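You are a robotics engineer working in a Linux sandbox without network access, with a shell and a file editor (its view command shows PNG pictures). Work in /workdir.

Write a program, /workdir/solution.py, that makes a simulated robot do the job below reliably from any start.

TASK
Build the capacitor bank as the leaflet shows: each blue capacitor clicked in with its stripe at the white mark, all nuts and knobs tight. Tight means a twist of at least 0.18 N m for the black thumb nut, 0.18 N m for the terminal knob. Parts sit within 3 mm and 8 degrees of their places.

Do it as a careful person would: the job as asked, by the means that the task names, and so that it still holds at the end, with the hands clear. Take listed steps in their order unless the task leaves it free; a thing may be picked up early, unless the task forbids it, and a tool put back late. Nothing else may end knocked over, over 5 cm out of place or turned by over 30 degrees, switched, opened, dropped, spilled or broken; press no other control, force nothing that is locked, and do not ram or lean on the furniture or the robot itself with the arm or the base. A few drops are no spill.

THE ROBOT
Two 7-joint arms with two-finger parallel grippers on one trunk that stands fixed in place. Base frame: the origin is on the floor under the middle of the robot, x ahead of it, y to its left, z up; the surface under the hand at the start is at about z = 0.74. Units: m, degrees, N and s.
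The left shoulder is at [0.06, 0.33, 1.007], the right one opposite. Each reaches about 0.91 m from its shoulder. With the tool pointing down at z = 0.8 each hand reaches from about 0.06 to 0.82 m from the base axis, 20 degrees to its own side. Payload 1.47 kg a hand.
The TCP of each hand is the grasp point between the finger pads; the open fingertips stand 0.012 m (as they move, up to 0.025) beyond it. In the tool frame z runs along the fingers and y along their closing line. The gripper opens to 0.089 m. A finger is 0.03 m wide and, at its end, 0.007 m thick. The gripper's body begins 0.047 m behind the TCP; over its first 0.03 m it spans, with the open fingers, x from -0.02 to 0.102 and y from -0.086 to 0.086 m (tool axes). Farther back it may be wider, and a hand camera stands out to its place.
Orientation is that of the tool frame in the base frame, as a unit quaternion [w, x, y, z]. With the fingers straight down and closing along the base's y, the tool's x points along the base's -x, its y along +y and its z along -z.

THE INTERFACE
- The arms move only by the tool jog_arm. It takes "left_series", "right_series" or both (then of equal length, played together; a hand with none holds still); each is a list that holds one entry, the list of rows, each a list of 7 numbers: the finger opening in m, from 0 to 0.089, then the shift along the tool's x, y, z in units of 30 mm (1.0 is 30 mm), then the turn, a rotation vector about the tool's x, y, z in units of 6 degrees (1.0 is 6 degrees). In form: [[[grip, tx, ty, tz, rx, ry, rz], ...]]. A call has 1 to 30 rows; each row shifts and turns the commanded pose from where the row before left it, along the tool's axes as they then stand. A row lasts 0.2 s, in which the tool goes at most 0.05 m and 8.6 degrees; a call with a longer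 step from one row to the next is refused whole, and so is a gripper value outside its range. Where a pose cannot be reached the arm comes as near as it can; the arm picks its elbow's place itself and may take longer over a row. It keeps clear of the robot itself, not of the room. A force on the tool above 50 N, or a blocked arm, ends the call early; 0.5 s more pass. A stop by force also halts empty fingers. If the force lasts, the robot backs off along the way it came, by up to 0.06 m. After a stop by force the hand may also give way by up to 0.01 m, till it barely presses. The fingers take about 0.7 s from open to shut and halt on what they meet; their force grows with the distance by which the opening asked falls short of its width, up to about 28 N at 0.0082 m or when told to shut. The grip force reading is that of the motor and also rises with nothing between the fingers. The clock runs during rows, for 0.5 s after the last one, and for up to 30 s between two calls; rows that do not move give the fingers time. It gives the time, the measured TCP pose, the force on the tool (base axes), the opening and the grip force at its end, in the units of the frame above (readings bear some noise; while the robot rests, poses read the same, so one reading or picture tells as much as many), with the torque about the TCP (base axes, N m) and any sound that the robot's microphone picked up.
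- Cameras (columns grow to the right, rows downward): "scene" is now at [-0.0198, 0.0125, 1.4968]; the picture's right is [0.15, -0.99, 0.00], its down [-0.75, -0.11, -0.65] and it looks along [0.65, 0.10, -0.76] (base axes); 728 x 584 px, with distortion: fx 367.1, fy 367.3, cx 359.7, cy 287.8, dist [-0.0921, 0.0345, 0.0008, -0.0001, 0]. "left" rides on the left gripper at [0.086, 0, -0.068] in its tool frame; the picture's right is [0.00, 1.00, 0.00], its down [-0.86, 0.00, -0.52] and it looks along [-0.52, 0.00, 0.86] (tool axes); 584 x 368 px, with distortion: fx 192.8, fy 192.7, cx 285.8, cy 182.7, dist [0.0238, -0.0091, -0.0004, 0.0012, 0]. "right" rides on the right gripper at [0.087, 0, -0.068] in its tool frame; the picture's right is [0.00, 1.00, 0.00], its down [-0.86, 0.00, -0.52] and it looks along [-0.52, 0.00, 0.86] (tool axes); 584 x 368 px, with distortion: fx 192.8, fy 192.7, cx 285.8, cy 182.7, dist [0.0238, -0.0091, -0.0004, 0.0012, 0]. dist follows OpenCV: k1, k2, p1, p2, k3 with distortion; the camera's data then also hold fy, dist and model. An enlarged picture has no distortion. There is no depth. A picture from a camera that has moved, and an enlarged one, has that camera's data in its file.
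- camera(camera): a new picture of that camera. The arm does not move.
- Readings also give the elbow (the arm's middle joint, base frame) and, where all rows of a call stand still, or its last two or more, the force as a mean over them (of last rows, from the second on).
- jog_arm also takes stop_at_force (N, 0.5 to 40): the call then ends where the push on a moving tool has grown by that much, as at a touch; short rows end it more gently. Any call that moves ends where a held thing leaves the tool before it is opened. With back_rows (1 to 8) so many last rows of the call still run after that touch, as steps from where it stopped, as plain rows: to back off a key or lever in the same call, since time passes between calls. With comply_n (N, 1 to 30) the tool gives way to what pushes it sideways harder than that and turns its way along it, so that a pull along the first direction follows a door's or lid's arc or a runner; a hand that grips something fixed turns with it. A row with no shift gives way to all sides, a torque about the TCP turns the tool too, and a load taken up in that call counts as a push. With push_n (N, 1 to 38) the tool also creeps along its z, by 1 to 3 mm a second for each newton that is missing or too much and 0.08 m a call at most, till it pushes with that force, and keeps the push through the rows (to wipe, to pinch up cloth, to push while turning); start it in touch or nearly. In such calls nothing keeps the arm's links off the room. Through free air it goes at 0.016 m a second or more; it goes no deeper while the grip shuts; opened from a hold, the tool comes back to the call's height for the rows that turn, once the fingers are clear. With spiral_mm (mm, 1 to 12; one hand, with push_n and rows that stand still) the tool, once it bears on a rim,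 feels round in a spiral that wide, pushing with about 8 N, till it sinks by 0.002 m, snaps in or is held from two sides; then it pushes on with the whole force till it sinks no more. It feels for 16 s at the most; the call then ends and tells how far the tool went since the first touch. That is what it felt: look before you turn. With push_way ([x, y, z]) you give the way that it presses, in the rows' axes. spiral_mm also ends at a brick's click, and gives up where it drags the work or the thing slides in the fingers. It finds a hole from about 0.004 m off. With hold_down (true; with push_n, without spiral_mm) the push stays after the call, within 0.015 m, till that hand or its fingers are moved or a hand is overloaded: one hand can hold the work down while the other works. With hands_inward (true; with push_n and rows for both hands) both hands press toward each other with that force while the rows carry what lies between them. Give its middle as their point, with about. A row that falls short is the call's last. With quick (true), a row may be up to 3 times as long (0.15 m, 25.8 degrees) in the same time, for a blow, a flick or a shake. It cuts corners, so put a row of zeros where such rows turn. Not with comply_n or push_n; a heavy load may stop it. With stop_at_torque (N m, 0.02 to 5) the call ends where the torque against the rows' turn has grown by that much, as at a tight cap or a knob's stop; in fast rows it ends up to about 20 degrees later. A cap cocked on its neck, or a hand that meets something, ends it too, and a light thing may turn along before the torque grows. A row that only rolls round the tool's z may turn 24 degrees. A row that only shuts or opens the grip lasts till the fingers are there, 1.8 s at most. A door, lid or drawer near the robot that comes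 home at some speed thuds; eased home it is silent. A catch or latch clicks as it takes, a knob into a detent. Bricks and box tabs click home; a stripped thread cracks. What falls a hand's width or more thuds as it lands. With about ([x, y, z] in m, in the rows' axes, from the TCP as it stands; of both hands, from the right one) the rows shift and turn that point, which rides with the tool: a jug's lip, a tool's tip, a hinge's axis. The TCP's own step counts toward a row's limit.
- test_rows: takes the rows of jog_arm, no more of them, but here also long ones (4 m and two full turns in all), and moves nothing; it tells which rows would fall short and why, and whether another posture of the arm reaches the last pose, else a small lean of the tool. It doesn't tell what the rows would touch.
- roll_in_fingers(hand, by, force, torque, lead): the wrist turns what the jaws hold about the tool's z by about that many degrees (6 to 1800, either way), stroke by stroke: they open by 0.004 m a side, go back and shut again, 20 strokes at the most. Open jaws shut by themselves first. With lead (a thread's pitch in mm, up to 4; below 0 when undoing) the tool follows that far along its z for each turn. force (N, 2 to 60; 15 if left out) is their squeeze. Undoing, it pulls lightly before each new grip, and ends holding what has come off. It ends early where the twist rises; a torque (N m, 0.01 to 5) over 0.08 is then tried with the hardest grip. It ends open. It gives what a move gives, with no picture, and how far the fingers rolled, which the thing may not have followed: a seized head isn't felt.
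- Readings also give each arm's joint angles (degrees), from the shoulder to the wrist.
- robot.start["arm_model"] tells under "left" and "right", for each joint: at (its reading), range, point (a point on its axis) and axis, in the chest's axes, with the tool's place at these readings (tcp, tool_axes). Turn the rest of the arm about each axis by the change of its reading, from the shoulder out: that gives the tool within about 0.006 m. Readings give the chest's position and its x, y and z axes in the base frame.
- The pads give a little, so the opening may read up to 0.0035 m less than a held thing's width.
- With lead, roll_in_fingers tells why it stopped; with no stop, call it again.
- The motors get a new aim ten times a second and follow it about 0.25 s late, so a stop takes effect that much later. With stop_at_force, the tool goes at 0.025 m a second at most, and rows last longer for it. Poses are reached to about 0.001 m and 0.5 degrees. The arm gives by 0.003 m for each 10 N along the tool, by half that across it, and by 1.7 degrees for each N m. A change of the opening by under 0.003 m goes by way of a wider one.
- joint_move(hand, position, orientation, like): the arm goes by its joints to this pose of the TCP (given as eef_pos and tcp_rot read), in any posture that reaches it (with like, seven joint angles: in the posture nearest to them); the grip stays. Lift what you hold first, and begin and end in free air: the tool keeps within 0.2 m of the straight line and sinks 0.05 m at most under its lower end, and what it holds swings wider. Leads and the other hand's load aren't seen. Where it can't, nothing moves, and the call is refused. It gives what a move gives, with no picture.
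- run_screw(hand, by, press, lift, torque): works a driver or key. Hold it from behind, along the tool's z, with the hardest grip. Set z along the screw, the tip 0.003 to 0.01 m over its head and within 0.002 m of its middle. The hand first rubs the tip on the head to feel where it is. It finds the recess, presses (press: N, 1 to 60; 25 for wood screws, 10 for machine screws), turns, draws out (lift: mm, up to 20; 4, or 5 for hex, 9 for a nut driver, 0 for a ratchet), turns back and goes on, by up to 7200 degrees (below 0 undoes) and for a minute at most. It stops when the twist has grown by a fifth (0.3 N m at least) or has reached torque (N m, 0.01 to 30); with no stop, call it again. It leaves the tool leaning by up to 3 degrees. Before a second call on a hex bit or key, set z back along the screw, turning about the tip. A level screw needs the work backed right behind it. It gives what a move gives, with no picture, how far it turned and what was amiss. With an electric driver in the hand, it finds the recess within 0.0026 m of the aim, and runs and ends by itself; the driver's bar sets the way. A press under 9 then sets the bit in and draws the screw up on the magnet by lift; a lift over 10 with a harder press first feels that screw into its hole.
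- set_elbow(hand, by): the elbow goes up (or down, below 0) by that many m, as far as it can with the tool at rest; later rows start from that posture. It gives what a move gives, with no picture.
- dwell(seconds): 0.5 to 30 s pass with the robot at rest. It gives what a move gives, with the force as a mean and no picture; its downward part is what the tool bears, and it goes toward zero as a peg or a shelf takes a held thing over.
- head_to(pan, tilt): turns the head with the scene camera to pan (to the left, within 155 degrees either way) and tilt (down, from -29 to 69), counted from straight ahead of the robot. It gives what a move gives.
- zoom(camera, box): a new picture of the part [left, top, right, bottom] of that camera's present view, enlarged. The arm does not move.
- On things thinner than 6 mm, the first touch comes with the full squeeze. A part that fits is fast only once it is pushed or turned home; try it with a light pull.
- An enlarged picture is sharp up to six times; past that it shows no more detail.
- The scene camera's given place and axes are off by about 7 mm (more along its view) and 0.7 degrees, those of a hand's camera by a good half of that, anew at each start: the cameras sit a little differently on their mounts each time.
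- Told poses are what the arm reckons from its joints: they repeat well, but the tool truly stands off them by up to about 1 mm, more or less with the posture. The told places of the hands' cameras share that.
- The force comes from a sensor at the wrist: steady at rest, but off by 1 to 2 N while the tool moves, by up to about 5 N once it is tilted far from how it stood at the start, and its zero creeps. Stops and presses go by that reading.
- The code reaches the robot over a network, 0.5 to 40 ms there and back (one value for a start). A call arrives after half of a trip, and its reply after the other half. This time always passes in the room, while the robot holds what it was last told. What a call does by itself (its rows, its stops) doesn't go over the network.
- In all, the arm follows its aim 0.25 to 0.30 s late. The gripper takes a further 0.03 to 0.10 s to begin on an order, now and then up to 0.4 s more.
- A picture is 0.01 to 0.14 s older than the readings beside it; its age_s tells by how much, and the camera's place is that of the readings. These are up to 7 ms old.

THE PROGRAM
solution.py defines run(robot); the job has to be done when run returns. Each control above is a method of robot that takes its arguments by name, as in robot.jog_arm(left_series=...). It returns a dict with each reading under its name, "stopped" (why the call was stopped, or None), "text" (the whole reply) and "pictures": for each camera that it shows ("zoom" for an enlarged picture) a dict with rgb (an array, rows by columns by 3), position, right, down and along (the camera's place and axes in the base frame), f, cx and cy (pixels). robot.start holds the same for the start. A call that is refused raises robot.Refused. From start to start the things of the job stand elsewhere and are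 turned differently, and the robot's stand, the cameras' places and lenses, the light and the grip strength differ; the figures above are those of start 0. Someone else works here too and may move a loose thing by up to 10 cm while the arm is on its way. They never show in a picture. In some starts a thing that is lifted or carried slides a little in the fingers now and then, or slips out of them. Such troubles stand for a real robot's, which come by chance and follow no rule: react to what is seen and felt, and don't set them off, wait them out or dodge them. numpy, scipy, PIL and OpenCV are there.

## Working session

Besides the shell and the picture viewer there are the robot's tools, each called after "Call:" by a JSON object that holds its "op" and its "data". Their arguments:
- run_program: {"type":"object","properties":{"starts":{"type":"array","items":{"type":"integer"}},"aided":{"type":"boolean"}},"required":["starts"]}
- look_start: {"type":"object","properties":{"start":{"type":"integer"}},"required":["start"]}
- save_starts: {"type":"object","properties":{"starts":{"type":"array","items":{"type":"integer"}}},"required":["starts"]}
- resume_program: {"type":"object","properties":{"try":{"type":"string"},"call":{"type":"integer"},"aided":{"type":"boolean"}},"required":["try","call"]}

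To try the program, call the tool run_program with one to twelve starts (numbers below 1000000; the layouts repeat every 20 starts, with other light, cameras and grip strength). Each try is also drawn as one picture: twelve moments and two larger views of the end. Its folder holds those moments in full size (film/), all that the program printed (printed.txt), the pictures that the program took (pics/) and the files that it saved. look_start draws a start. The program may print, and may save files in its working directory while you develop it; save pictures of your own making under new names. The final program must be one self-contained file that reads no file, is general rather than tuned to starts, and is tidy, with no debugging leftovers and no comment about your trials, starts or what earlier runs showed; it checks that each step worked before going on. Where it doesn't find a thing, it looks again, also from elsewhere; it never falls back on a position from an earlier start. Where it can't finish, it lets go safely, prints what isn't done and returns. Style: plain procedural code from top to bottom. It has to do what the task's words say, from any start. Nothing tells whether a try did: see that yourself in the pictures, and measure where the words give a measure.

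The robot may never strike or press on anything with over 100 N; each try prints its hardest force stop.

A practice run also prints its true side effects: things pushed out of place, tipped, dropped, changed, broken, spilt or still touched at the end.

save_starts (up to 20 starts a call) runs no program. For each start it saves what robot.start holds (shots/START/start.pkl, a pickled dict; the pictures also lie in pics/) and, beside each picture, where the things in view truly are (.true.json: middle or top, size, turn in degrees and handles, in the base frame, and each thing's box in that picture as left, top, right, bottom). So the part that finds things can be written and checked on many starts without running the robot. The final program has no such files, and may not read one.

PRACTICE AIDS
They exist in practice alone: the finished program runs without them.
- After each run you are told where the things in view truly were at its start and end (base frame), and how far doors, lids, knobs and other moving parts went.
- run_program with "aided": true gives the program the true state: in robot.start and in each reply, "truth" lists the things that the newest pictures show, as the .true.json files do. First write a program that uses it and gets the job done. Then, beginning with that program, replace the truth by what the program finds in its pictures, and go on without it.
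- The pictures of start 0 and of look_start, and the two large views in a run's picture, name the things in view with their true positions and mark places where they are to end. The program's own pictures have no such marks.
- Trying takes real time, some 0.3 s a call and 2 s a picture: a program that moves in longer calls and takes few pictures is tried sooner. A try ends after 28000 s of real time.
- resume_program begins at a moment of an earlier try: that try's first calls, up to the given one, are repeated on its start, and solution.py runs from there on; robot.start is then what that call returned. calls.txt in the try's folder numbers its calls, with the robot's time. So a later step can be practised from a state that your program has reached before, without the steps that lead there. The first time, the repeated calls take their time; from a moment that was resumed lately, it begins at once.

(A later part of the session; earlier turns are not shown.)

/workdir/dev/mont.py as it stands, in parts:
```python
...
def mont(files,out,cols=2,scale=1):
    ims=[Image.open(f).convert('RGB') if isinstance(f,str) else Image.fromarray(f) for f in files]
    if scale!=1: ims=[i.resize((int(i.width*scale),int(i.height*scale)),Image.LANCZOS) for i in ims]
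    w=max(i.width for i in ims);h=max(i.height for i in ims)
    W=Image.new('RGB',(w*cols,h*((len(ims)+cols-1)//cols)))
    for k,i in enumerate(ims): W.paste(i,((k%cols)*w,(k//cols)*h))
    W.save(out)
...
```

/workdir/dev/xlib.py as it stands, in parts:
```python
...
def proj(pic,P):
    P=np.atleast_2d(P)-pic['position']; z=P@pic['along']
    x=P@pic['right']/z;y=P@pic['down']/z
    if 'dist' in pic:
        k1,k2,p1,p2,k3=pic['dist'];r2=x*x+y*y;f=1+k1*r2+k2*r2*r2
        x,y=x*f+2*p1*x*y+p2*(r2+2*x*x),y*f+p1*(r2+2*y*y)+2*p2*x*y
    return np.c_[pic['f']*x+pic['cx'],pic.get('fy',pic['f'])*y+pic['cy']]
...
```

Call:
{"op": "run_program", "data": {"starts": [10,11,12,13,14,15,16,17,18,19], "aided": true}}

```text
start 10: the program ran to its end; ended at 14 s after 9 calls; force stops 0; side effects: none; picture: runs/008_start10/film.png
truly, at the start (base frame, m): link board middle [0.521, 0.07, 0.781], turned -87.0 degrees; hold-down strap middle [0.337, 0.063, 0.745], turned -91.0 degrees; sleeved bus bar middle [0.685, 0.464, 0.757], turned -19.0 degrees; sleeved bus bar middle [0.612, -0.229, 0.757], turned 78.0 degrees; snubber capacitor middle [0.393, -0.274, 0.757], turned 151.0 degrees; link capacitor middle [0.618, 0.242, 0.765], turned -81.0 degrees; link capacitor middle [0.728, 0.277, 0.765], turned 158.0 degrees; link capacitor middle [0.633, 0.381, 0.765], turned 82.0 degrees; link capacitor middle [0.371, 0.26, 0.765], turned -166.0 degrees; link capacitor middle [0.556, 0.288, 0.765], turned -26.0 degrees; link capacitor middle [0.414, 0.428, 0.765], turned -106.0 degrees; black thumb nut middle [0.419, -0.107, 0.748], turned -123.0 degrees; terminal knob middle [0.553, -0.273, 0.751], turned 35.0 degrees; black thumb nut middle [0.559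, -0.147, 0.748], turned 61.0 degrees; terminal knob middle [0.445, -0.413, 0.751], turned -2.0 degrees
truly, at the end (base frame, m): link board middle [0.521, 0.07, 0.781], turned -87.0 degrees; hold-down strap middle [0.337, 0.063, 0.745], turned -91.0 degrees; sleeved bus bar middle [0.685, 0.464, 0.757], turned -19.0 degrees; sleeved bus bar middle [0.612, -0.229, 0.757], turned 78.0 degrees; snubber capacitor middle [0.393, -0.274, 0.757], turned 151.0 degrees; link capacitor middle [0.618, 0.242, 0.765], turned -81.0 degrees; link capacitor middle [0.728, 0.277, 0.765], turned 158.0 degrees; link capacitor middle [0.633, 0.381, 0.765], turned 82.0 degrees; link capacitor middle [0.371, 0.26, 0.765], turned -166.0 degrees; link capacitor middle [0.556, 0.288, 0.765], turned -26.0 degrees; link capacitor middle [0.414, 0.428, 0.765], turned -106.0 degrees; black thumb nut middle [0.419, -0.107, 0.748], turned -123.0 degrees; terminal knob middle [0.553, -0.273, 0.751], turned 35.0 degrees; black thumb nut middle [0.559, -0.147, 0.748], turned 61.0 degrees; terminal knob middle [0.445, -0.413, 0.751], turned -2.0 degrees; bay fan middle [0.41, -1.03, 0.78], turned -87.0 degrees

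start 11: the program ran to its end; ended at 15 s after 9 calls; force stops 0; side effects: none; picture: runs/008_start11/film.png
truly, at the start (base frame, m): link board middle [0.564, -0.004, 0.781], turned -93.0 degrees; hold-down strap middle [0.397, 0.071, 0.745], turned -97.0 degrees; sleeved bus bar middle [0.49, 0.2, 0.757], turned 63.0 degrees; sleeved bus bar middle [0.396, -0.277, 0.757], turned -4.0 degrees; snubber capacitor middle [0.536, -0.223, 0.757], turned 164.0 degrees; link capacitor middle [0.643, 0.176, 0.765], turned -95.0 degrees; link capacitor middle [0.616, 0.246, 0.765], turned 113.0 degrees; link capacitor middle [0.644, 0.326, 0.765], turned 95.0 degrees; link capacitor middle [0.583, 0.176, 0.765], turned -13.0 degrees; link capacitor middle [0.494, 0.353, 0.765], turned 61.0 degrees; link capacitor middle [0.571, 0.381, 0.765], turned -88.0 degrees; black thumb nut middle [0.698, -0.225, 0.748], turned 31.0 degrees; terminal knob middle [0.599, -0.317, 0.751], turned -16.0 degrees; black thumb nut middle [0.643, -0.233, 0.748], turned 177.0 degrees; terminal knob middle [0.512, -0.309, 0.751], turned -129.0 degrees; leaflet middle [0.821, 0.067, 0.873], turned -99.0 degrees
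truly, at the end (base frame, m): link board middle [0.564, -0.004, 0.781], turned -93.0 degrees; hold-down strap middle [0.397, 0.071, 0.745], turned -97.0 degrees; sleeved bus bar middle [0.49, 0.2, 0.757], turned 63.0 degrees; sleeved bus bar middle [0.396, -0.277, 0.757], turned -4.0 degrees; snubber capacitor middle [0.536, -0.223, 0.757], turned 164.0 degrees; link capacitor middle [0.643, 0.176, 0.765], turned -95.0 degrees; link capacitor middle [0.616, 0.246, 0.765], turned 113.0 degrees; link capacitor middle [0.644, 0.326, 0.765], turned 95.0 degrees; link capacitor middle [0.583, 0.176, 0.765], turned -13.0 degrees; link capacitor middle [0.494, 0.353, 0.765], turned 61.0 degrees; link capacitor middle [0.571, 0.381, 0.765], turned -88.0 degrees; black thumb nut middle [0.698, -0.225, 0.748], turned 31.0 degrees; terminal knob middle [0.599, -0.317, 0.751], turned -16.0 degrees; black thumb nut middle [0.643, -0.233, 0.748], turned 177.0 degrees; terminal knob middle [0.512, -0.309, 0.751], turned -129.0 degrees

start 12: the program ran to its end; ended at 14 s after 9 calls; force stops 0; side effects: none; picture: runs/008_start12/film.png
truly, at the start (base frame, m): link board middle [0.649, -0.008, 0.781], turned -93.0 degrees; hold-down strap middle [0.49, 0.042, 0.745], turned -88.0 degrees; sleeved bus bar middle [0.603, 0.198, 0.757], turned 80.0 degrees; sleeved bus bar middle [0.578, -0.392, 0.757], turned 36.0 degrees; snubber capacitor middle [0.525, -0.241, 0.757], turned 71.0 degrees; link capacitor middle [0.793, 0.13, 0.765], turned 91.0 degrees; link capacitor middle [0.763, 0.216, 0.765], turned -114.0 degrees; link capacitor middle [0.701, 0.372, 0.765], turned -168.0 degrees; link capacitor middle [0.677, 0.162, 0.765], turned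 -126.0 degrees; link capacitor middle [0.543, 0.192, 0.765], turned 87.0 degrees; link capacitor middle [0.561, 0.311, 0.765], turned -169.0 degrees; black thumb nut middle [0.819, -0.201, 0.748], turned -122.0 degrees; terminal knob middle [0.87, -0.283, 0.751], turned 146.0 degrees; black thumb nut middle [0.653, -0.229, 0.748], turned -46.0 degrees; terminal knob middle [0.595, -0.267, 0.751], turned 60.0 degrees
truly, at the end (base frame, m): link board middle [0.649, -0.008, 0.781], turned -93.0 degrees; hold-down strap middle [0.49, 0.042, 0.745], turned -88.0 degrees; sleeved bus bar middle [0.603, 0.198, 0.757], turned 80.0 degrees; sleeved bus bar middle [0.578, -0.392, 0.757], turned 36.0 degrees; snubber capacitor middle [0.525, -0.241, 0.757], turned 71.0 degrees; link capacitor middle [0.793, 0.13, 0.765], turned 91.0 degrees; link capacitor middle [0.763, 0.216, 0.765], turned -114.0 degrees; link capacitor middle [0.701, 0.372, 0.765], turned -168.0 degrees; link capacitor middle [0.677, 0.162, 0.765], turned -126.0 degrees; link capacitor middle [0.543, 0.192, 0.765], turned 87.0 degrees; link capacitor middle [0.561, 0.311, 0.765], turned -169.0 degrees; black thumb nut middle [0.819, -0.201, 0.748], turned -122.0 degrees; terminal knob middle [0.87, -0.283, 0.751], turned 146.0 degrees; black thumb nut middle [0.653, -0.229, 0.748], turned -46.0 degrees; terminal knob middle [0.595, -0.267, 0.751], turned 60.0 degrees

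start 13: the program ran to its end; ended at 14 s after 9 calls; force stops 0; side effects: none; picture: runs/008_start13/film.png
truly, at the start (base frame, m): link board middle [0.628, 0.108, 0.781], turned -88.0 degrees; hold-down strap middle [0.441, 0.108, 0.745], turned -84.0 degrees; sleeved bus bar middle [0.462, 0.289, 0.757], turned -93.0 degrees; sleeved bus bar middle [0.552, -0.14, 0.757], turned 65.0 degrees; snubber capacitor middle [0.637, -0.058, 0.757], turned 166.0 degrees; link capacitor middle [0.675, 0.304, 0.765], turned -82.0 degrees; link capacitor middle [0.797, 0.322, 0.765], turned -164.0 degrees; link capacitor middle [0.606, 0.487, 0.765], turned 113.0 degrees; link capacitor middle [0.606, 0.264, 0.765], turned -168.0 degrees; link capacitor middle [0.522, 0.276, 0.765], turned -77.0 degrees; link capacitor middle [0.587, 0.346, 0.765], turned 17.0 degrees; black thumb nut middle [0.774, -0.126, 0.748], turned -117.0 degrees; terminal knob middle [0.673, -0.273, 0.751], turned 7.0 degrees; black thumb nut middle [0.625, -0.14, 0.748], turned 35.0 degrees; terminal knob middle [0.631, -0.192, 0.751], turned 119.0 degrees
truly, at the end (base frame, m): link board middle [0.628, 0.108, 0.781], turned -88.0 degrees; hold-down strap middle [0.441, 0.108, 0.745], turned -84.0 degrees; sleeved bus bar middle [0.462, 0.289, 0.757], turned -93.0 degrees; sleeved bus bar middle [0.552, -0.14, 0.757], turned 65.0 degrees; snubber capacitor middle [0.637, -0.058, 0.757], turned 166.0 degrees; link capacitor middle [0.675, 0.304, 0.765], turned -82.0 degrees; link capacitor middle [0.797, 0.322, 0.765], turned -164.0 degrees; link capacitor middle [0.606, 0.487, 0.765], turned 113.0 degrees; link capacitor middle [0.606, 0.264, 0.765],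 turned -168.0 degrees; link capacitor middle [0.522, 0.276, 0.765], turned -77.0 degrees; link capacitor middle [0.587, 0.346, 0.765], turned 17.0 degrees; black thumb nut middle [0.774, -0.126, 0.748], turned -117.0 degrees; terminal knob middle [0.673, -0.273, 0.751], turned 7.0 degrees; black thumb nut middle [0.625, -0.14, 0.748], turned 35.0 degrees; terminal knob middle [0.631, -0.192, 0.751], turned 119.0 degrees

start 14: the program ran to its end; ended at 11 s after 9 calls; force stops 0; side effects: none; picture: runs/008_start14/film.png
truly, at the start (base frame, m): link board middle [0.406, 0.172, 0.781], turned 92.0 degrees; hold-down strap middle [0.258, 0.105, 0.745], turned -88.0 degrees; sleeved bus bar middle [0.342, 0.466, 0.757], turned -171.0 degrees; sleeved bus bar middle [0.295, -0.112, 0.757], turned -10.0 degrees; snubber capacitor middle [0.462, -0.041, 0.757], turned 120.0 degrees; link capacitor middle [0.437, 0.415, 0.765], turned 120.0 degrees; link capacitor middle [0.712, 0.429, 0.765], turned 13.0 degrees; link capacitor middle [0.627, 0.548, 0.765], turned 53.0 degrees; link capacitor middle [0.315, 0.332, 0.765], turned -85.0 degrees; link capacitor middle [0.422, 0.489, 0.765], turned 161.0 degrees; link capacitor middle [0.551, 0.514, 0.765], turned 63.0 degrees; black thumb nut middle [0.539, 0.016, 0.748], turned 101.0 degrees; terminal knob middle [0.454, -0.259, 0.751], turned -120.0 degrees; black thumb nut middle [0.441, -0.176, 0.748], turned 46.0 degrees; terminal knob middle [0.375, -0.057, 0.751], turned -121.0 degrees; leaflet middle [0.693, 0.145, 0.873], turned -97.0 degrees
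truly, at the end (base frame, m): link board middle [0.406, 0.172, 0.781], turned 92.0 degrees; hold-down strap middle [0.258, 0.105, 0.745], turned -88.0 degrees; sleeved bus bar middle [0.342, 0.466, 0.757], turned -171.0 degrees; sleeved bus bar middle [0.295, -0.112, 0.757], turned -10.0 degrees; snubber capacitor middle [0.462, -0.041, 0.757], turned 120.0 degrees; link capacitor middle [0.437, 0.415, 0.765], turned 120.0 degrees; link capacitor middle [0.712, 0.429, 0.765], turned 13.0 degrees; link capacitor middle [0.627, 0.548, 0.765], turned 53.0 degrees; link capacitor middle [0.315, 0.332, 0.765], turned -85.0 degrees; link capacitor middle [0.422, 0.489, 0.765], turned 161.0 degrees; link capacitor middle [0.551, 0.514, 0.765], turned 63.0 degrees; black thumb nut middle [0.539, 0.016, 0.748], turned 101.0 degrees; terminal knob middle [0.454, -0.259, 0.751], turned -120.0 degrees; black thumb nut middle [0.441, -0.176, 0.748], turned 46.0 degrees; terminal knob middle [0.375, -0.057, 0.751], turned -121.0 degrees; bay fan middle [0.31, -0.93, 0.78], turned -87.0 degrees

start 15: the program ran to its end; ended at 14 s after 9 calls; force stops 0; side effects: none; picture: runs/008_start15/film.png
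truly, at the start (base frame, m): link board middle [0.583, 0.055, 0.781], turned -90.0 degrees; hold-down strap middle [0.412, -0.033, 0.745], turned -101.0 degrees; sleeved bus bar middle [0.449, 0.362, 0.757], turned -103.0 degrees; sleeved bus bar middle [0.477, -0.23, 0.757], turned -8.0 degrees; snubber capacitor middle [0.541, -0.137, 0.757], turned -70.0 degrees; link capacitor middle [0.673, 0.272, 0.765], turned -101.0 degrees; link capacitor middle [0.627, 0.366, 0.765], turned 148.0 degrees; link capacitor middle [0.693, 0.517, 0.765], turned -32.0 degrees; link capacitor middle [0.462, 0.237, 0.765], turned -93.0 degrees; link capacitor middle [0.525, 0.313, 0.765], turned -39.0 degrees; link capacitor middle [0.591, 0.281, 0.765], turned -158.0 degrees; black thumb nut middle [0.733, -0.129, 0.748], turned 135.0 degrees; terminal knob middle [0.631, -0.285, 0.751], turned -57.0 degrees; black thumb nut middle [0.755, -0.222, 0.748], turned -43.0 degrees; terminal knob middle [0.61, -0.231, 0.751], turned 158.0 degrees
truly, at the end (base frame, m): link board middle [0.583, 0.055, 0.781], turned -90.0 degrees; hold-down strap middle [0.412, -0.033, 0.745], turned -101.0 degrees; sleeved bus bar middle [0.449, 0.362, 0.757], turned -103.0 degrees; sleeved bus bar middle [0.477, -0.23, 0.757], turned -8.0 degrees; snubber capacitor middle [0.541, -0.137, 0.757], turned -70.0 degrees; link capacitor middle [0.673, 0.272, 0.765], turned -101.0 degrees; link capacitor middle [0.627, 0.366, 0.765], turned 148.0 degrees; link capacitor middle [0.693, 0.517, 0.765], turned -32.0 degrees; link capacitor middle [0.462, 0.237, 0.765], turned -93.0 degrees; link capacitor middle [0.525, 0.313, 0.765], turned -39.0 degrees; link capacitor middle [0.591, 0.281, 0.765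], turned -158.0 degrees; black thumb nut middle [0.733, -0.129, 0.748], turned 135.0 degrees; terminal knob middle [0.631, -0.285, 0.751], turned -57.0 degrees; black thumb nut middle [0.755, -0.222, 0.748], turned -43.0 degrees; terminal knob middle [0.61, -0.231, 0.751], turned 158.0 degrees

start 16: the program ran to its end; ended at 12 s after 9 calls; force stops 0; side effects: none; picture: runs/008_start16/film.png
truly, at the start (base frame, m): link board middle [0.718, -0.073, 0.781], turned 109.0 degrees; hold-down strap middle [0.535, 0.115, 0.745], turned 96.0 degrees; sleeved bus bar middle [0.546, 0.295, 0.757], turned -168.0 degrees; sleeved bus bar middle [0.543, -0.369, 0.757], turned -54.0 degrees; snubber capacitor middle [0.739, -0.274, 0.757], turned -142.0 degrees; link capacitor middle [0.652, 0.192, 0.765], turned -78.0 degrees; link capacitor middle [0.765, 0.252, 0.765], turned -61.0 degrees; link capacitor middle [0.902, 0.317, 0.765], turned -178.0 degrees; link capacitor middle [0.713, 0.123, 0.765], turned -153.0 degrees; link capacitor middle [0.765, 0.323, 0.765], turned -43.0 degrees; link capacitor middle [0.671, 0.38, 0.765], turned 43.0 degrees; black thumb nut middle [0.836, -0.261, 0.748], turned -63.0 degrees; terminal knob middle [0.655, -0.496, 0.751], turned -157.0 degrees; black thumb nut middle [0.87, -0.327, 0.748], turned -176.0 degrees; terminal knob middle [0.665, -0.361, 0.751], turned 129.0 degrees
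truly, at the end (base frame, m): link board middle [0.718, -0.073, 0.781], turned 109.0 degrees; hold-down strap middle [0.535, 0.115, 0.745], turned 96.0 degrees; sleeved bus bar middle [0.546, 0.295, 0.757], turned -168.0 degrees; sleeved bus bar middle [0.543, -0.369, 0.757], turned -54.0 degrees; snubber capacitor middle [0.739, -0.274, 0.757], turned -142.0 degrees; link capacitor middle [0.652, 0.192, 0.765], turned -78.0 degrees; link capacitor middle [0.765, 0.252, 0.765], turned -61.0 degrees; link capacitor middle [0.902, 0.317, 0.765], turned -178.0 degrees; link capacitor middle [0.713, 0.123, 0.765], turned -153.0 degrees; link capacitor middle [0.765, 0.323, 0.765], turned -43.0 degrees; link capacitor middle [0.671, 0.38, 0.765], turned 43.0 degrees; black thumb nut middle [0.836, -0.261, 0.748], turned -63.0 degrees; terminal knob middle [0.655, -0.496, 0.751], turned -157.0 degrees; black thumb nut middle [0.87, -0.327, 0.748], turned -176.0 degrees; terminal knob middle [0.665, -0.361, 0.751], turned 129.0 degrees

start 17: the program ran to its end; ended at 14 s after 9 calls; force stops 0; side effects: none; picture: runs/008_start17/film.png
truly, at the start (base frame, m): link board middle [0.601, -0.021, 0.781], turned -95.0 degrees; hold-down strap middle [0.45, 0.047, 0.745], turned -87.0 degrees; sleeved bus bar middle [0.531, 0.279, 0.757], turned 114.0 degrees; sleeved bus bar middle [0.547, -0.367, 0.757], turned 10.0 degrees; snubber capacitor middle [0.585, -0.238, 0.757], turned -127.0 degrees; link capacitor middle [0.667, 0.158, 0.765], turned -105.0 degrees; link capacitor middle [0.683, 0.285, 0.765], turned -126.0 degrees; link capacitor middle [0.658, 0.453, 0.765], turned 83.0 degrees; link capacitor middle [0.579, 0.176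, 0.765], turned -81.0 degrees; link capacitor middle [0.599, 0.266, 0.765], turned -83.0 degrees; link capacitor middle [0.615, 0.333, 0.765], turned 39.0 degrees; black thumb nut middle [0.772, -0.187, 0.748], turned -94.0 degrees; terminal knob middle [0.741, -0.294, 0.751], turned 25.0 degrees; black thumb nut middle [0.842, -0.207, 0.748], turned -114.0 degrees; terminal knob middle [0.666, -0.32, 0.751], turned 164.0 degrees
truly, at the end (base frame, m): link board middle [0.601, -0.021, 0.781], turned -95.0 degrees; hold-down strap middle [0.45, 0.047, 0.745], turned -87.0 degrees; sleeved bus bar middle [0.531, 0.279, 0.757], turned 114.0 degrees; sleeved bus bar middle [0.547, -0.367, 0.757], turned 10.0 degrees; snubber capacitor middle [0.585, -0.238, 0.757], turned -127.0 degrees; link capacitor middle [0.667, 0.158, 0.765], turned -105.0 degrees; link capacitor middle [0.683, 0.285, 0.765], turned -126.0 degrees; link capacitor middle [0.658, 0.453, 0.765], turned 83.0 degrees; link capacitor middle [0.579, 0.176, 0.765], turned -81.0 degrees; link capacitor middle [0.599, 0.266, 0.765], turned -83.0 degrees; link capacitor middle [0.615, 0.333, 0.765], turned 39.0 degrees; black thumb nut middle [0.772, -0.187, 0.748], turned -94.0 degrees; terminal knob middle [0.741, -0.294, 0.751], turned 25.0 degrees; black thumb nut middle [0.842, -0.207, 0.748], turned -114.0 degrees; terminal knob middle [0.666, -0.32, 0.751], turned 164.0 degrees

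start 18: the program ran to its end; ended at 11 s after 9 calls; force stops 0; side effects: none; picture: runs/008_start18/film.png
truly, at the start (base frame, m): link board middle [0.634, 0.05, 0.781], turned -90.0 degrees; hold-down strap middle [0.482, 0.013, 0.745], turned -84.0 degrees; sleeved bus bar middle [0.826, 0.374, 0.757], turned -110.0 degrees; sleeved bus bar middle [0.633, -0.154, 0.757], turned -94.0 degrees; snubber capacitor middle [0.485, -0.23, 0.757], turned 84.0 degrees; link capacitor middle [0.673, 0.239, 0.765], turned -51.0 degrees; link capacitor middle [0.725, 0.308, 0.765], turned 161.0 degrees; link capacitor middle [0.515, 0.496, 0.765], turned 9.0 degrees; link capacitor middle [0.495, 0.22, 0.765], turned 25.0 degrees; link capacitor middle [0.609, 0.288, 0.765], turned -66.0 degrees; link capacitor middle [0.526, 0.375, 0.765], turned 90.0 degrees; black thumb nut middle [0.707, -0.122, 0.748], turned -64.0 degrees; terminal knob middle [0.759, -0.323, 0.751], turned 146.0 degrees; black thumb nut middle [0.697, -0.299, 0.748], turned -172.0 degrees; terminal knob middle [0.685, -0.355, 0.751], turned 112.0 degrees
truly, at the end (base frame, m): link board middle [0.634, 0.05, 0.781], turned -90.0 degrees; hold-down strap middle [0.482, 0.013, 0.745], turned -84.0 degrees; sleeved bus bar middle [0.826, 0.374, 0.757], turned -110.0 degrees; sleeved bus bar middle [0.633, -0.154, 0.757], turned -94.0 degrees; snubber capacitor middle [0.485, -0.23, 0.757], turned 84.0 degrees; link capacitor middle [0.673, 0.239, 0.765], turned -51.0 degrees; link capacitor middle [0.725, 0.308, 0.765], turned 161.0 degrees; link capacitor middle [0.515, 0.496, 0.765], turned 9.0 degrees; link capacitor middle [0.495, 0.22, 0.765], turned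 25.0 degrees; link capacitor middle [0.609, 0.288, 0.765], turned -66.0 degrees; link capacitor middle [0.526, 0.375, 0.765], turned 90.0 degrees; black thumb nut middle [0.707, -0.122, 0.748], turned -64.0 degrees; terminal knob middle [0.759, -0.323, 0.751], turned 146.0 degrees; black thumb nut middle [0.697, -0.299, 0.748], turned -172.0 degrees; terminal knob middle [0.685, -0.355, 0.751], turned 112.0 degrees

start 19: the program ran to its end; ended at 14 s after 9 calls; force stops 0; side effects: none; picture: runs/008_start19/film.png
truly, at the start (base frame, m): link board middle [0.709, -0.109, 0.781], turned -94.0 degrees; hold-down strap middle [0.485, -0.307, 0.745], turned -94.0 degrees; sleeved bus bar middle [0.508, -0.052, 0.757], turned -48.0 degrees; sleeved bus bar middle [0.564, -0.308, 0.757], turned 92.0 degrees; snubber capacitor middle [0.678, -0.369, 0.757], turned -87.0 degrees; link capacitor middle [0.695, 0.077, 0.765], turned -174.0 degrees; link capacitor middle [0.775, 0.207, 0.765], turned 74.0 degrees; link capacitor middle [0.811, 0.315, 0.765], turned 43.0 degrees; link capacitor middle [0.75, 0.074, 0.765], turned 14.0 degrees; link capacitor middle [0.518, 0.081, 0.765], turned 147.0 degrees; link capacitor middle [0.548, 0.197, 0.765], turned 116.0 degrees; black thumb nut middle [0.748, -0.298, 0.748], turned 72.0 degrees; terminal knob middle [0.702, -0.516, 0.751], turned 155.0 degrees; black thumb nut middle [0.747, -0.355, 0.748], turned 90.0 degrees; terminal knob middle [0.56, -0.425, 0.751], turned 176.0 degrees
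truly, at the end (base frame, m): link board middle [0.709, -0.109, 0.781], turned -94.0 degrees; hold-down strap middle [0.485, -0.307, 0.745], turned -94.0 degrees; sleeved bus bar middle [0.508, -0.052, 0.757], turned -48.0 degrees; sleeved bus bar middle [0.564, -0.308, 0.757], turned 92.0 degrees; snubber capacitor middle [0.678, -0.369, 0.757], turned -87.0 degrees; link capacitor middle [0.695, 0.077, 0.765], turned -174.0 degrees; link capacitor middle [0.775, 0.207, 0.765], turned 74.0 degrees; link capacitor middle [0.811, 0.315, 0.765], turned 43.0 degrees; link capacitor middle [0.75, 0.074, 0.765], turned 14.0 degrees; link capacitor middle [0.518, 0.081, 0.765], turned 147.0 degrees; link capacitor middle [0.548, 0.197, 0.765], turned 116.0 degrees; black thumb nut middle [0.748, -0.298, 0.748], turned 72.0 degrees; terminal knob middle [0.702, -0.516, 0.751], turned 155.0 degrees; black thumb nut middle [0.747, -0.355, 0.748], turned 90.0 degrees; terminal knob middle [0.56, -0.425, 0.751], turned 176.0 degrees
```

```bash
cd /workdir; ls; ls dev runs; cat dev/xlib.py; cat dev/e5.py
```

```text
dev
pics
runs
shots
solution.py
start0
dev:
ba0.py
ba1.py
cams.pkl
camsR.pkl
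e1.py
e2.py
e3.py
e4.py
e5.py
m_board.py
m_parts.py
m_parts2.py
meas.py
mont.py
show.py
tri.py
xlib.py

runs:
002_start0
003_start10
004_start10
005_start10
006_start10
007_start0
007_start1
007_start2
007_start3
007_start4
007_start5
007_start6
007_start7
007_start8
007_start9
008_start10
008_start11
008_start12
008_start13
008_start14
008_start15
008_start16
008_start17
008_start18
008_start19
import numpy as np, cv2, pickle, time
from scipy.spatial.transform import Rotation as Rot
np.set_printoptions(precision=4, suppress=True, linewidth=200)
S={}
def note(r):
    S['r']=r; return r
def tool(h):
    r=S['r']; q=r[h+'_tcp_rot']
    return np.array(r[h+'_eef_pos'],float), Rot.from_quat([q[1],q[2],q[3],q[0]]).as_matrix()
def down(yaw,tilt=0):
    a=np.radians(yaw); x=np.array([np.cos(a),np.sin(a),0]); z=np.array([0,0,-1.])
    return np.column_stack([x,np.cross(z,x),z])@Rot.from_euler('y',tilt,degrees=True).as_matrix()
def ang(R):
    y=R[:,1]; yaw=np.degrees(np.arctan2(y[0],-y[1])); 
    return yaw, np.degrees(Rot.from_matrix(down(yaw).T@R).as_rotvec())[1]
def brief(h):
    r=S['r']; p,R=tool(h)
    return f"t={r['time_s']} p={p} ang={np.round(ang(R),2)} z={R[:,2]} F={r[h+'_force']} T={r[h+'_torque']} w={r[h+'_gripper_width']} gf={r[h+'_gripper_force']} q={r[h+'_joint angles']} stop={r['stopped']}"
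def go(h,pos,yaw=None,tilt=None,grip=None,step=0.04,turn=7,hold=0,**kw):
    p,R=tool(h); y0,t0=ang(R); pos=np.array(pos,float)
    if grip is not None: S[h+'g']=grip
    g=S.get(h+'g',0.089)
    if yaw is None: yaw=y0
    if tilt is None: tilt=t0
    sgn=1 if h=='left' else -1
    j7=S['r'][h+'_joint angles'][6]*sgn
    b=lambda q:np.degrees(np.arctan2(q[1]-0.33*sgn,q[0]-0.06))
    dy=(yaw-y0+180)%360-180
    dy=min((dy,dy-360,dy+360),key=lambda d:abs(j7+d-(b(pos)-b(p))))
    n=int(max(1,np.ceil(np.linalg.norm(pos-p)/step),np.ceil(np.hypot(dy,tilt-t0)/turn)))
    rows=[];pp,RR=p,R
    for k in range(1,n+1):
        s=k/n; pk=p+(pos-p)*s; Rk=down(y0+dy*s,t0+(tilt-t0)*s)
        rows.append([g,*(RR.T@(pk-pp)/0.03),*(np.degrees(Rot.from_matrix(RR.T@Rk).as_rotvec())/6)]); pp,RR=pk,Rk
    rows+=[[g,0,0,0,0,0,0]]*hold
    rows=[[float(v) for v in r] for r in rows]
    for i in range(0,len(rows),30):
        r=note(S['robot'].jog_arm(**{h+'_series':[rows[i:i+30]]},**kw))
        if r['stopped']: break
    return r
def proj(pic,P):
    P=np.atleast_2d(P)-pic['position']; z=P@pic['along']
    x=P@pic['right']/z;y=P@pic['down']/z
    if 'dist' in pic:
        k1,k2,p1,p2,k3=pic['dist'];r2=x*x+y*y;f=1+k1*r2+k2*r2*r2
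        x,y=x*f+2*p1*x*y+p2*(r2+2*x*x),y*f+p1*(r2+2*y*y)+2*p2*x*y
    return np.c_[pic['f']*x+pic['cx'],pic.get('fy',pic['f'])*y+pic['cy']]
def hcam(h):
    p,R=tool(h); c=dict(S['robot'].start['pictures'][h]) if 'cam'+h not in S else S['cam'+h]
    s=S['robot'].start; 
    if 'ext'+h not in S:
        q=s[h+'_tcp_rot'];R0=Rot.from_quat([q[1],q[2],q[3],q[0]]).as_matrix();p0=np.array(s[h+'_eef_pos'])
        S['ext'+h]={k:R0.T@(c[k]-(p0 if k=='position' else 0)) for k in('position','right','down','along')}
    for k,v in S['ext'+h].items(): c[k]=R@v+(p if k=='position' else 0)
    return c
LOG=[]
def shot(h,P,half,tag=''):
    c=hcam(h); u=proj(c,P)[0]; w=max(49,half*c['f']/((np.array(P)-c['position'])@c['along'])*584/368); hh=w*368/584
    w=min(w,292);hh=min(hh,184)
    u=np.clip(u,[w,hh],[584-w,368-hh])
    r=S['robot'].zoom(camera=h,box=[int(u[0]-w),int(u[1]-hh),int(u[0]+w),int(u[1]+hh)])
    pic=r['pictures']['zoom']; LOG.append(dict(tag=tag,h=h,pic=pic,tool=tool(h),w=S['r'][h+'_gripper_width']))
    return pic
def dump(name='log.pkl'):
    pickle.dump(LOG,open(name,'wb'))
def init(robot):
    S['robot']=robot; note(robot.start)
def things(name,r=None):
    return [t for t in (r or S['robot'].start)['truth'] if t['name']==name]
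def run(robot):
    init(robot)
    for h,s in(('left',1),('right',-1)):
        go(h,[0.2,0.72*s,1.02],70*s,0,step=0.048,turn=8.4)
    note(robot.head_to(pan=0,tilt=52))
    c=robot.camera(camera='scene')['pictures']['scene']
    LOG.append(dict(tag='full',pic=c))
    for y in (0.33,-0.33):
        for xs in ((0.2,0.6),(0.55,1.05)):
            u=proj(c,[[x,y+dy,0.74] for x in xs for dy in(-0.35,0.35)])
            lo=np.maximum(u.min(0),0);hi=np.minimum(u.max(0),[728,584])
            pic=robot.zoom(camera='scene',box=[int(lo[0]),int(lo[1]),int(hi[0]),int(hi[1])])['pictures']['zoom']
            LOG.append(dict(tag='tile',pic=pic,truth=None))
    LOG.append(dict(tag='truth',truth=robot.camera(camera='scene')['truth']))
    dump()
```

```bash
cd /workdir; cat dev/meas.py; cat dev/m_board.py; cat dev/show.py dev/mont.py
```

```text
import sys,pickle,cv2,numpy as np
sys.path.insert(0,'/workdir/dev')
from xlib import *
from mont import mont
from scipy.optimize import least_squares
BLUE,RED,WARM,LIGHT,DARK,NOTMAT=(0,-1,1),(1,-1,0),(1,0,-1),(1,0,0),(0,-1,0),(1,-1,0)
def ring(x,y,z,r,w,when=0,n=32,a0=0,a1=360):
    a=np.radians(a0+(np.arange(n)+.5)*(a1-a0)/n); c,s=np.cos(a),np.sin(a); o=np.ones(n)
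    return np.c_[x+r*c,y+r*s,z*o,c,s,0*o,np.outer(o,w),when*o]
def line(x0,y0,x1,y1,z,w,when=0,n=8):
    t=(np.arange(n)+.5)/n*0.8+0.1; o=np.ones(n); d=np.array([x1-x0,y1-y0]); d=d/np.linalg.norm(d)
    return np.c_[x0+(x1-x0)*t,y0+(y1-y0)*t,z*o,d[1]*o,-d[0]*o,0*o,np.outer(o,w),when*o]
def rect(x0,x1,y0,y1,z,w,when=0,n=8,sides='frbl'):
    E={'f':(x0,y0,x1,y0),'r':(x1,y0,x1,y1),'b':(x1,y1,x0,y1),'l':(x0,y1,x0,y0)}
    return np.vstack([line(*E[s],z,w,when,n) for s in sides])
def pose(x):
    return Rot.from_rotvec(x[3:6]).as_matrix(),x[:3]
def world(E,R,t):
    return E[:,:3]*1e-3@R.T+t, E[:,3:6]@R.T
def measure(pic,E,R,t,W):
    P,O=world(E,R,t); T=np.cross(R[:,2],O)
    u=proj(pic,P); tt=proj(pic,P+1e-4*T)-u; tt/=np.linalg.norm(tt,axis=1)[:,None]; n=np.c_[tt[:,1],-tt[:,0]]
    n*=np.sign(((proj(pic,P+1e-4*O)-u)*n).sum(1))[:,None]
    facing=((pic['position']-P)*O).sum(1)
    n[E[:,9]>0]*=1
    z=(P-pic['position'])@pic['along']; ppm=pic['f']/np.maximum(z,0.01)*1e-3
    h,w=pic['rgb'].shape[:2]
    ok=(facing*E[:,9]>=0)&(u>6).all(1)&(u[:,0]<w-6)&(u[:,1]<h-6)&(z>0.02)
    step=np.maximum(W*ppm/16,0.35); s=np.arange(-20,21)[None]*step[:,None]
    img=pic.setdefault('img',cv2.GaussianBlur(pic['rgb'].astype(np.float32),(0,0),0.7))
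    f=0
    for k in(-1.5,0,1.5):
        m=(u[:,None]+s[...,None]*n[:,None]+k*tt[:,None]).astype(np.float32)
        f=f+(cv2.remap(img,m[...,0],m[...,1],cv2.INTER_LINEAR,borderMode=cv2.BORDER_REPLICATE)*E[:,None,6:9]).sum(2)/3
    g=f[:,:-4]-f[:,4:]; s=s[:,2:-2]
    sc=g*np.exp(-0.5*(s/np.maximum(W*ppm,2)[:,None])**2); k=sc[:,1:-1].argmax(1)+1; i=np.arange(len(E))
    a,b,c=g[i,k-1],g[i,k],g[i,k+1]; ok&=(b>6)&(b>=a)&(b>=c)
    d=s[i,k]+step*np.clip(0.5*(a-c)/np.minimum(a-2*b+c,-1e-6),-.5,.5)
    return ok,u+d[:,None]*n,n,ppm
def fit(model,dims,free,pics,x0,psig,Ws=(2,1.2,0.7,0.5,0.5),pervw=None,show=None,cols=3):
    # pervw: station index per picture -> small free shift of the camera
    ns=0 if pervw is None else max(pervw)+1
    x=np.r_[x0,[dims[k] for k in free],np.zeros(6*ns)]
    def un(x):
        d=dict(dims); d.update(zip(free,x[6:6+len(free)])); return model(d)
    def ps(x,j):
        R,t=pose(x)
        if ns:
            s=x[6+len(free):].reshape(-1,6)[pervw[j]]; return Rot.from_rotvec(s[3:]).as_matrix()@R,t+s[:3]
        return R,t
    for W in Ws:
        E=un(x); M=[measure(p,E,*ps(x,j),W) for j,p in enumerate(pics)]
        def res(y):
            E=un(y); r=[]
            for j,(p,(ok,q,n,ppm)) in enumerate(zip(pics,M)):
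                P,_=world(E[ok],*ps(y,j)); r.append(((proj(p,P)-q[ok])*n[ok]).sum(1)/np.maximum(ppm[ok]*W*0.2,0.35) if ok.any() else [])
            r=np.concatenate(r); r=np.sign(r)*np.sqrt(np.log1p(r*r))
            st=y[6+len(free):].reshape(-1,6)/np.array([3e-4]*3+[1e-3]*3)
            return np.r_[r,(y[:6]-x0)/psig,st.ravel(),[(y[6+i]-dims[k])/5 for i,k in enumerate(free)]]
        x=least_squares(res,x,x_scale=np.r_[[1e-3]*3,[1e-2]*3,np.ones(len(free)),[1e-3]*6*ns],max_nfev=12).x
    print('pose',x[:3],np.degrees(x[3:6])); print({k:round(float(v),2) for k,v in zip(free,x[6:])})
    if ns: print('st',np.round(x[6+len(free):].reshape(-1,6)*([1e3]*3+[57.3]*3),2).tolist())
    if show:
        ims=[];E=un(x)
        for j in show:
            p=pics[j]; im=cv2.resize(p['rgb'],None,fx=1,fy=1).copy(); ok,q,n,ppm=measure(p,E,*ps(x,j),0.5); u=proj(p,world(E,*ps(x,j))[0])
            P,O=world(E,*ps(x,j)); vis=((p['position']-P)*O).sum(1)*E[:,9]>=0
            for a,b,o,v,pp in zip(u,q,ok,vis,ppm):
                if v: cv2.circle(im,(int(a[0]*16),int(a[1]*16)),16,(0,255,0) if o and np.hypot(*(a-b))<max(0.6,0.2*pp) else (255,0,255),-1,cv2.LINE_AA,4)
            ims.append(im)
        mont(ims,'/workdir/pics/m.png',cols)
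    return x
from meas import *
C,Rb,tb=pickle.load(open('/workdir/dev/cams.pkl','rb'))
tb=tb+[0,0,0.008]
dims=dict(px=52,y0=-4,y1=58,pg=6,pw=4.5,ph=2,pz=14.2,cr=21,cz=24,crb=21,zp=14,mw=8,my0=-26,my1=-21,mz=24,bx0=55,bx1=102,by=-67,bw=11,bz=34,bw2=11,bx2=102,bzb=14,
  sx=43,sy=-67,sz=48.7,sr=2,qx=92,qy=27,qz=82,qr=2,nx=65,nz=36.8,nr=1.5,Px=116,Py0=-94.5,Py1=97.5,Pz=0,Bx=110,By0=-88.5,By1=91.5,gx=32,gw=10,gz=34,scx=103,scy0=-33,scy1=84,scr=2.8,scz=14.5)
def model(d):
    E=[]
    for x in(-d['px'],0,d['px']):
        for y in(d['y0'],d['y1']):
            for s in(-1,1): E.append(rect(x-d['pw'],x+d['pw'],y+s*d['pg']-d['ph'],y+s*d['pg']+d['ph'],d['pz'],LIGHT,0,2))
            E.append(ring(x,y,d['cz'],d['cr'],DARK,-1,24,-60,240)); E.append(ring(x,y,d['zp'],d['crb'],DARK,1,24,-60,240))
            E.append(rect(x-d['mw'],x+d['mw'],y+d['my0'],y+d['my1'],d['mz'],LIGHT,-1,3))
    for s,w in((-1,RED),(1,BLUE)):
        x0,x1=sorted((s*d['bx0'],s*d['bx1'])); E.append(rect(x0,x1,d['by']-d['bw'],d['by']+d['bw'],d['bz'],w,-1,8,'fb'+'lr'[s>0]))
        x0,x1=sorted((s*d['bx0'],s*d['bx2'])); E.append(rect(x0,x1,d['by']-d['bw2'],d['by']+d['bw2'],d['bzb'],w,1,8,'fb'+'lr'[s>0]))
        x0,x1=sorted((s*d['gx'],s*d['bx0'])); E.append(rect(x0,x1,d['by']-d['gw'],d['by']+d['gw'],d['gz'],WARM,-1,6,'fb'+'rl'[s>0]))
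        E.append(ring(s*d['sx'],d['sy'],d['sz'],d['sr'],LIGHT,-1,16)*[1,1,1,1,1,1,0,0,0,1]+[0,0,0,0,0,0,.3,0,.7,0])
        E.append(ring(s*d['qx'],d['qy'],d['qz'],d['qr'],LIGHT,-1,16))
        for y in(d['scy0'],d['scy1']): E.append(ring(s*d['scx'],y,d['scz'],d['scr'],LIGHT,0,10))
    E.append(rect(-d['Px'],d['Px'],d['Py0'],d['Py1'],d['Pz'],LIGHT,1,20))
    E.append(rect(-d['Bx'],d['Bx'],d['By0'],d['By1'],d['zp'],(-1,0,0),1,20))
    return np.vstack(E)
free=[k for k in dims if k not in('px','y0','pz','nx','nz','nr')]
x=fit(model,dims,free,C[:42],np.r_[tb,Rot.from_matrix(Rb).as_rotvec()],np.array([.01,.01,.01,.01,.01,.1]),pervw=[i//7 for i in range(42)],show=[0,21,1,8,15,29,3,12,33])
import sys,pickle,re,cv2,numpy as np
sys.path.insert(0,'/workdir/dev')
from mont import mont
L=pickle.load(open(sys.argv[1],'rb'))
ims=[]
for i,e in enumerate(L):
    if re.match(sys.argv[2],e['tag']):
        im=np.ascontiguousarray(e['pic']['rgb']).copy(); cv2.putText(im,f"{i} {e['tag']}",(4,14),0,0.5,(255,255,0),1); ims.append(im)
mont(ims,sys.argv[3],int(sys.argv[4]),float(sys.argv[5]) if len(sys.argv)>5 else 1)
import sys
from PIL import Image
def mont(files,out,cols=2,scale=1):
    ims=[Image.open(f).convert('RGB') if isinstance(f,str) else Image.fromarray(f) for f in files]
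    if scale!=1: ims=[i.resize((int(i.width*scale),int(i.height*scale)),Image.LANCZOS) for i in ims]
    w=max(i.width for i in ims);h=max(i.height for i in ims)
    W=Image.new('RGB',(w*cols,h*((len(ims)+cols-1)//cols)))
    for k,i in enumerate(ims): W.paste(i,((k%cols)*w,(k//cols)*h))
    W.save(out)
if __name__=='__main__':
    mont(sys.argv[4:],sys.argv[1],int(sys.argv[2]),float(sys.argv[3]))
```

View /workdir/start0/pics/000_scene.png

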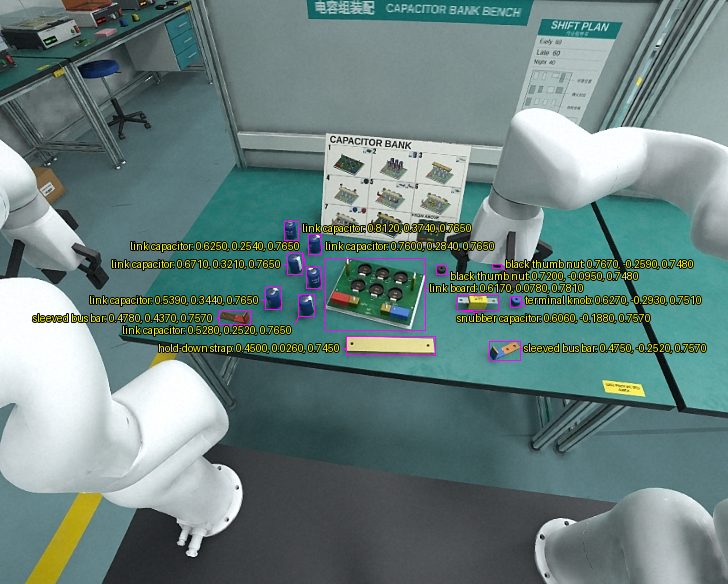

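```bash
cd /workdir; cat > dev/sv.py <<'E'
import sys,pickle,glob,cv2,numpy as np
sys.path.insert(0,'/workdir/dev')
from xlib import proj
from mont import mont
def load(s):
    return pickle.load(open(glob.glob(f'/workdir/runs/00[78]_start{s}/log.pkl')[0],'rb'))
def ortho(pics,z=0.74,res=0.002):
    xs=np.arange(1.1,0.15,-res); ys=np.arange(0.7,-0.7,-res)
    X,Y=np.meshgrid(xs,ys,indexing='ij'); P=np.c_[X.ravel(),Y.ravel(),np.full(X.size,z)]
    out=np.zeros(X.shape+(3,),np.uint8)
    for p in pics:
        u=proj(p,P).reshape(X.shape+(2,)).astype(np.float32); h,w=p['rgb'].shape[:2]
        ok=(u[...,0]>=0)&(u[...,0]<=w-1)&(u[...,1]>=0)&(u[...,1]<=h-1)
        im=cv2.remap(np.ascontiguousarray(p['rgb']),u[...,0],u[...,1],cv2.INTER_LINEAR); out[ok]=im[ok]
    return out
if __name__=='__main__':
    ss=[int(a) for a in sys.argv[1:]]
    mont([ortho([e['pic'] for e in load(s) if e['tag']=='tile']) for s in ss],'/workdir/pics/m.png',2)
E
python3 dev/sv.py 0 6 14 16 18 3
```

```text
(no output)
```

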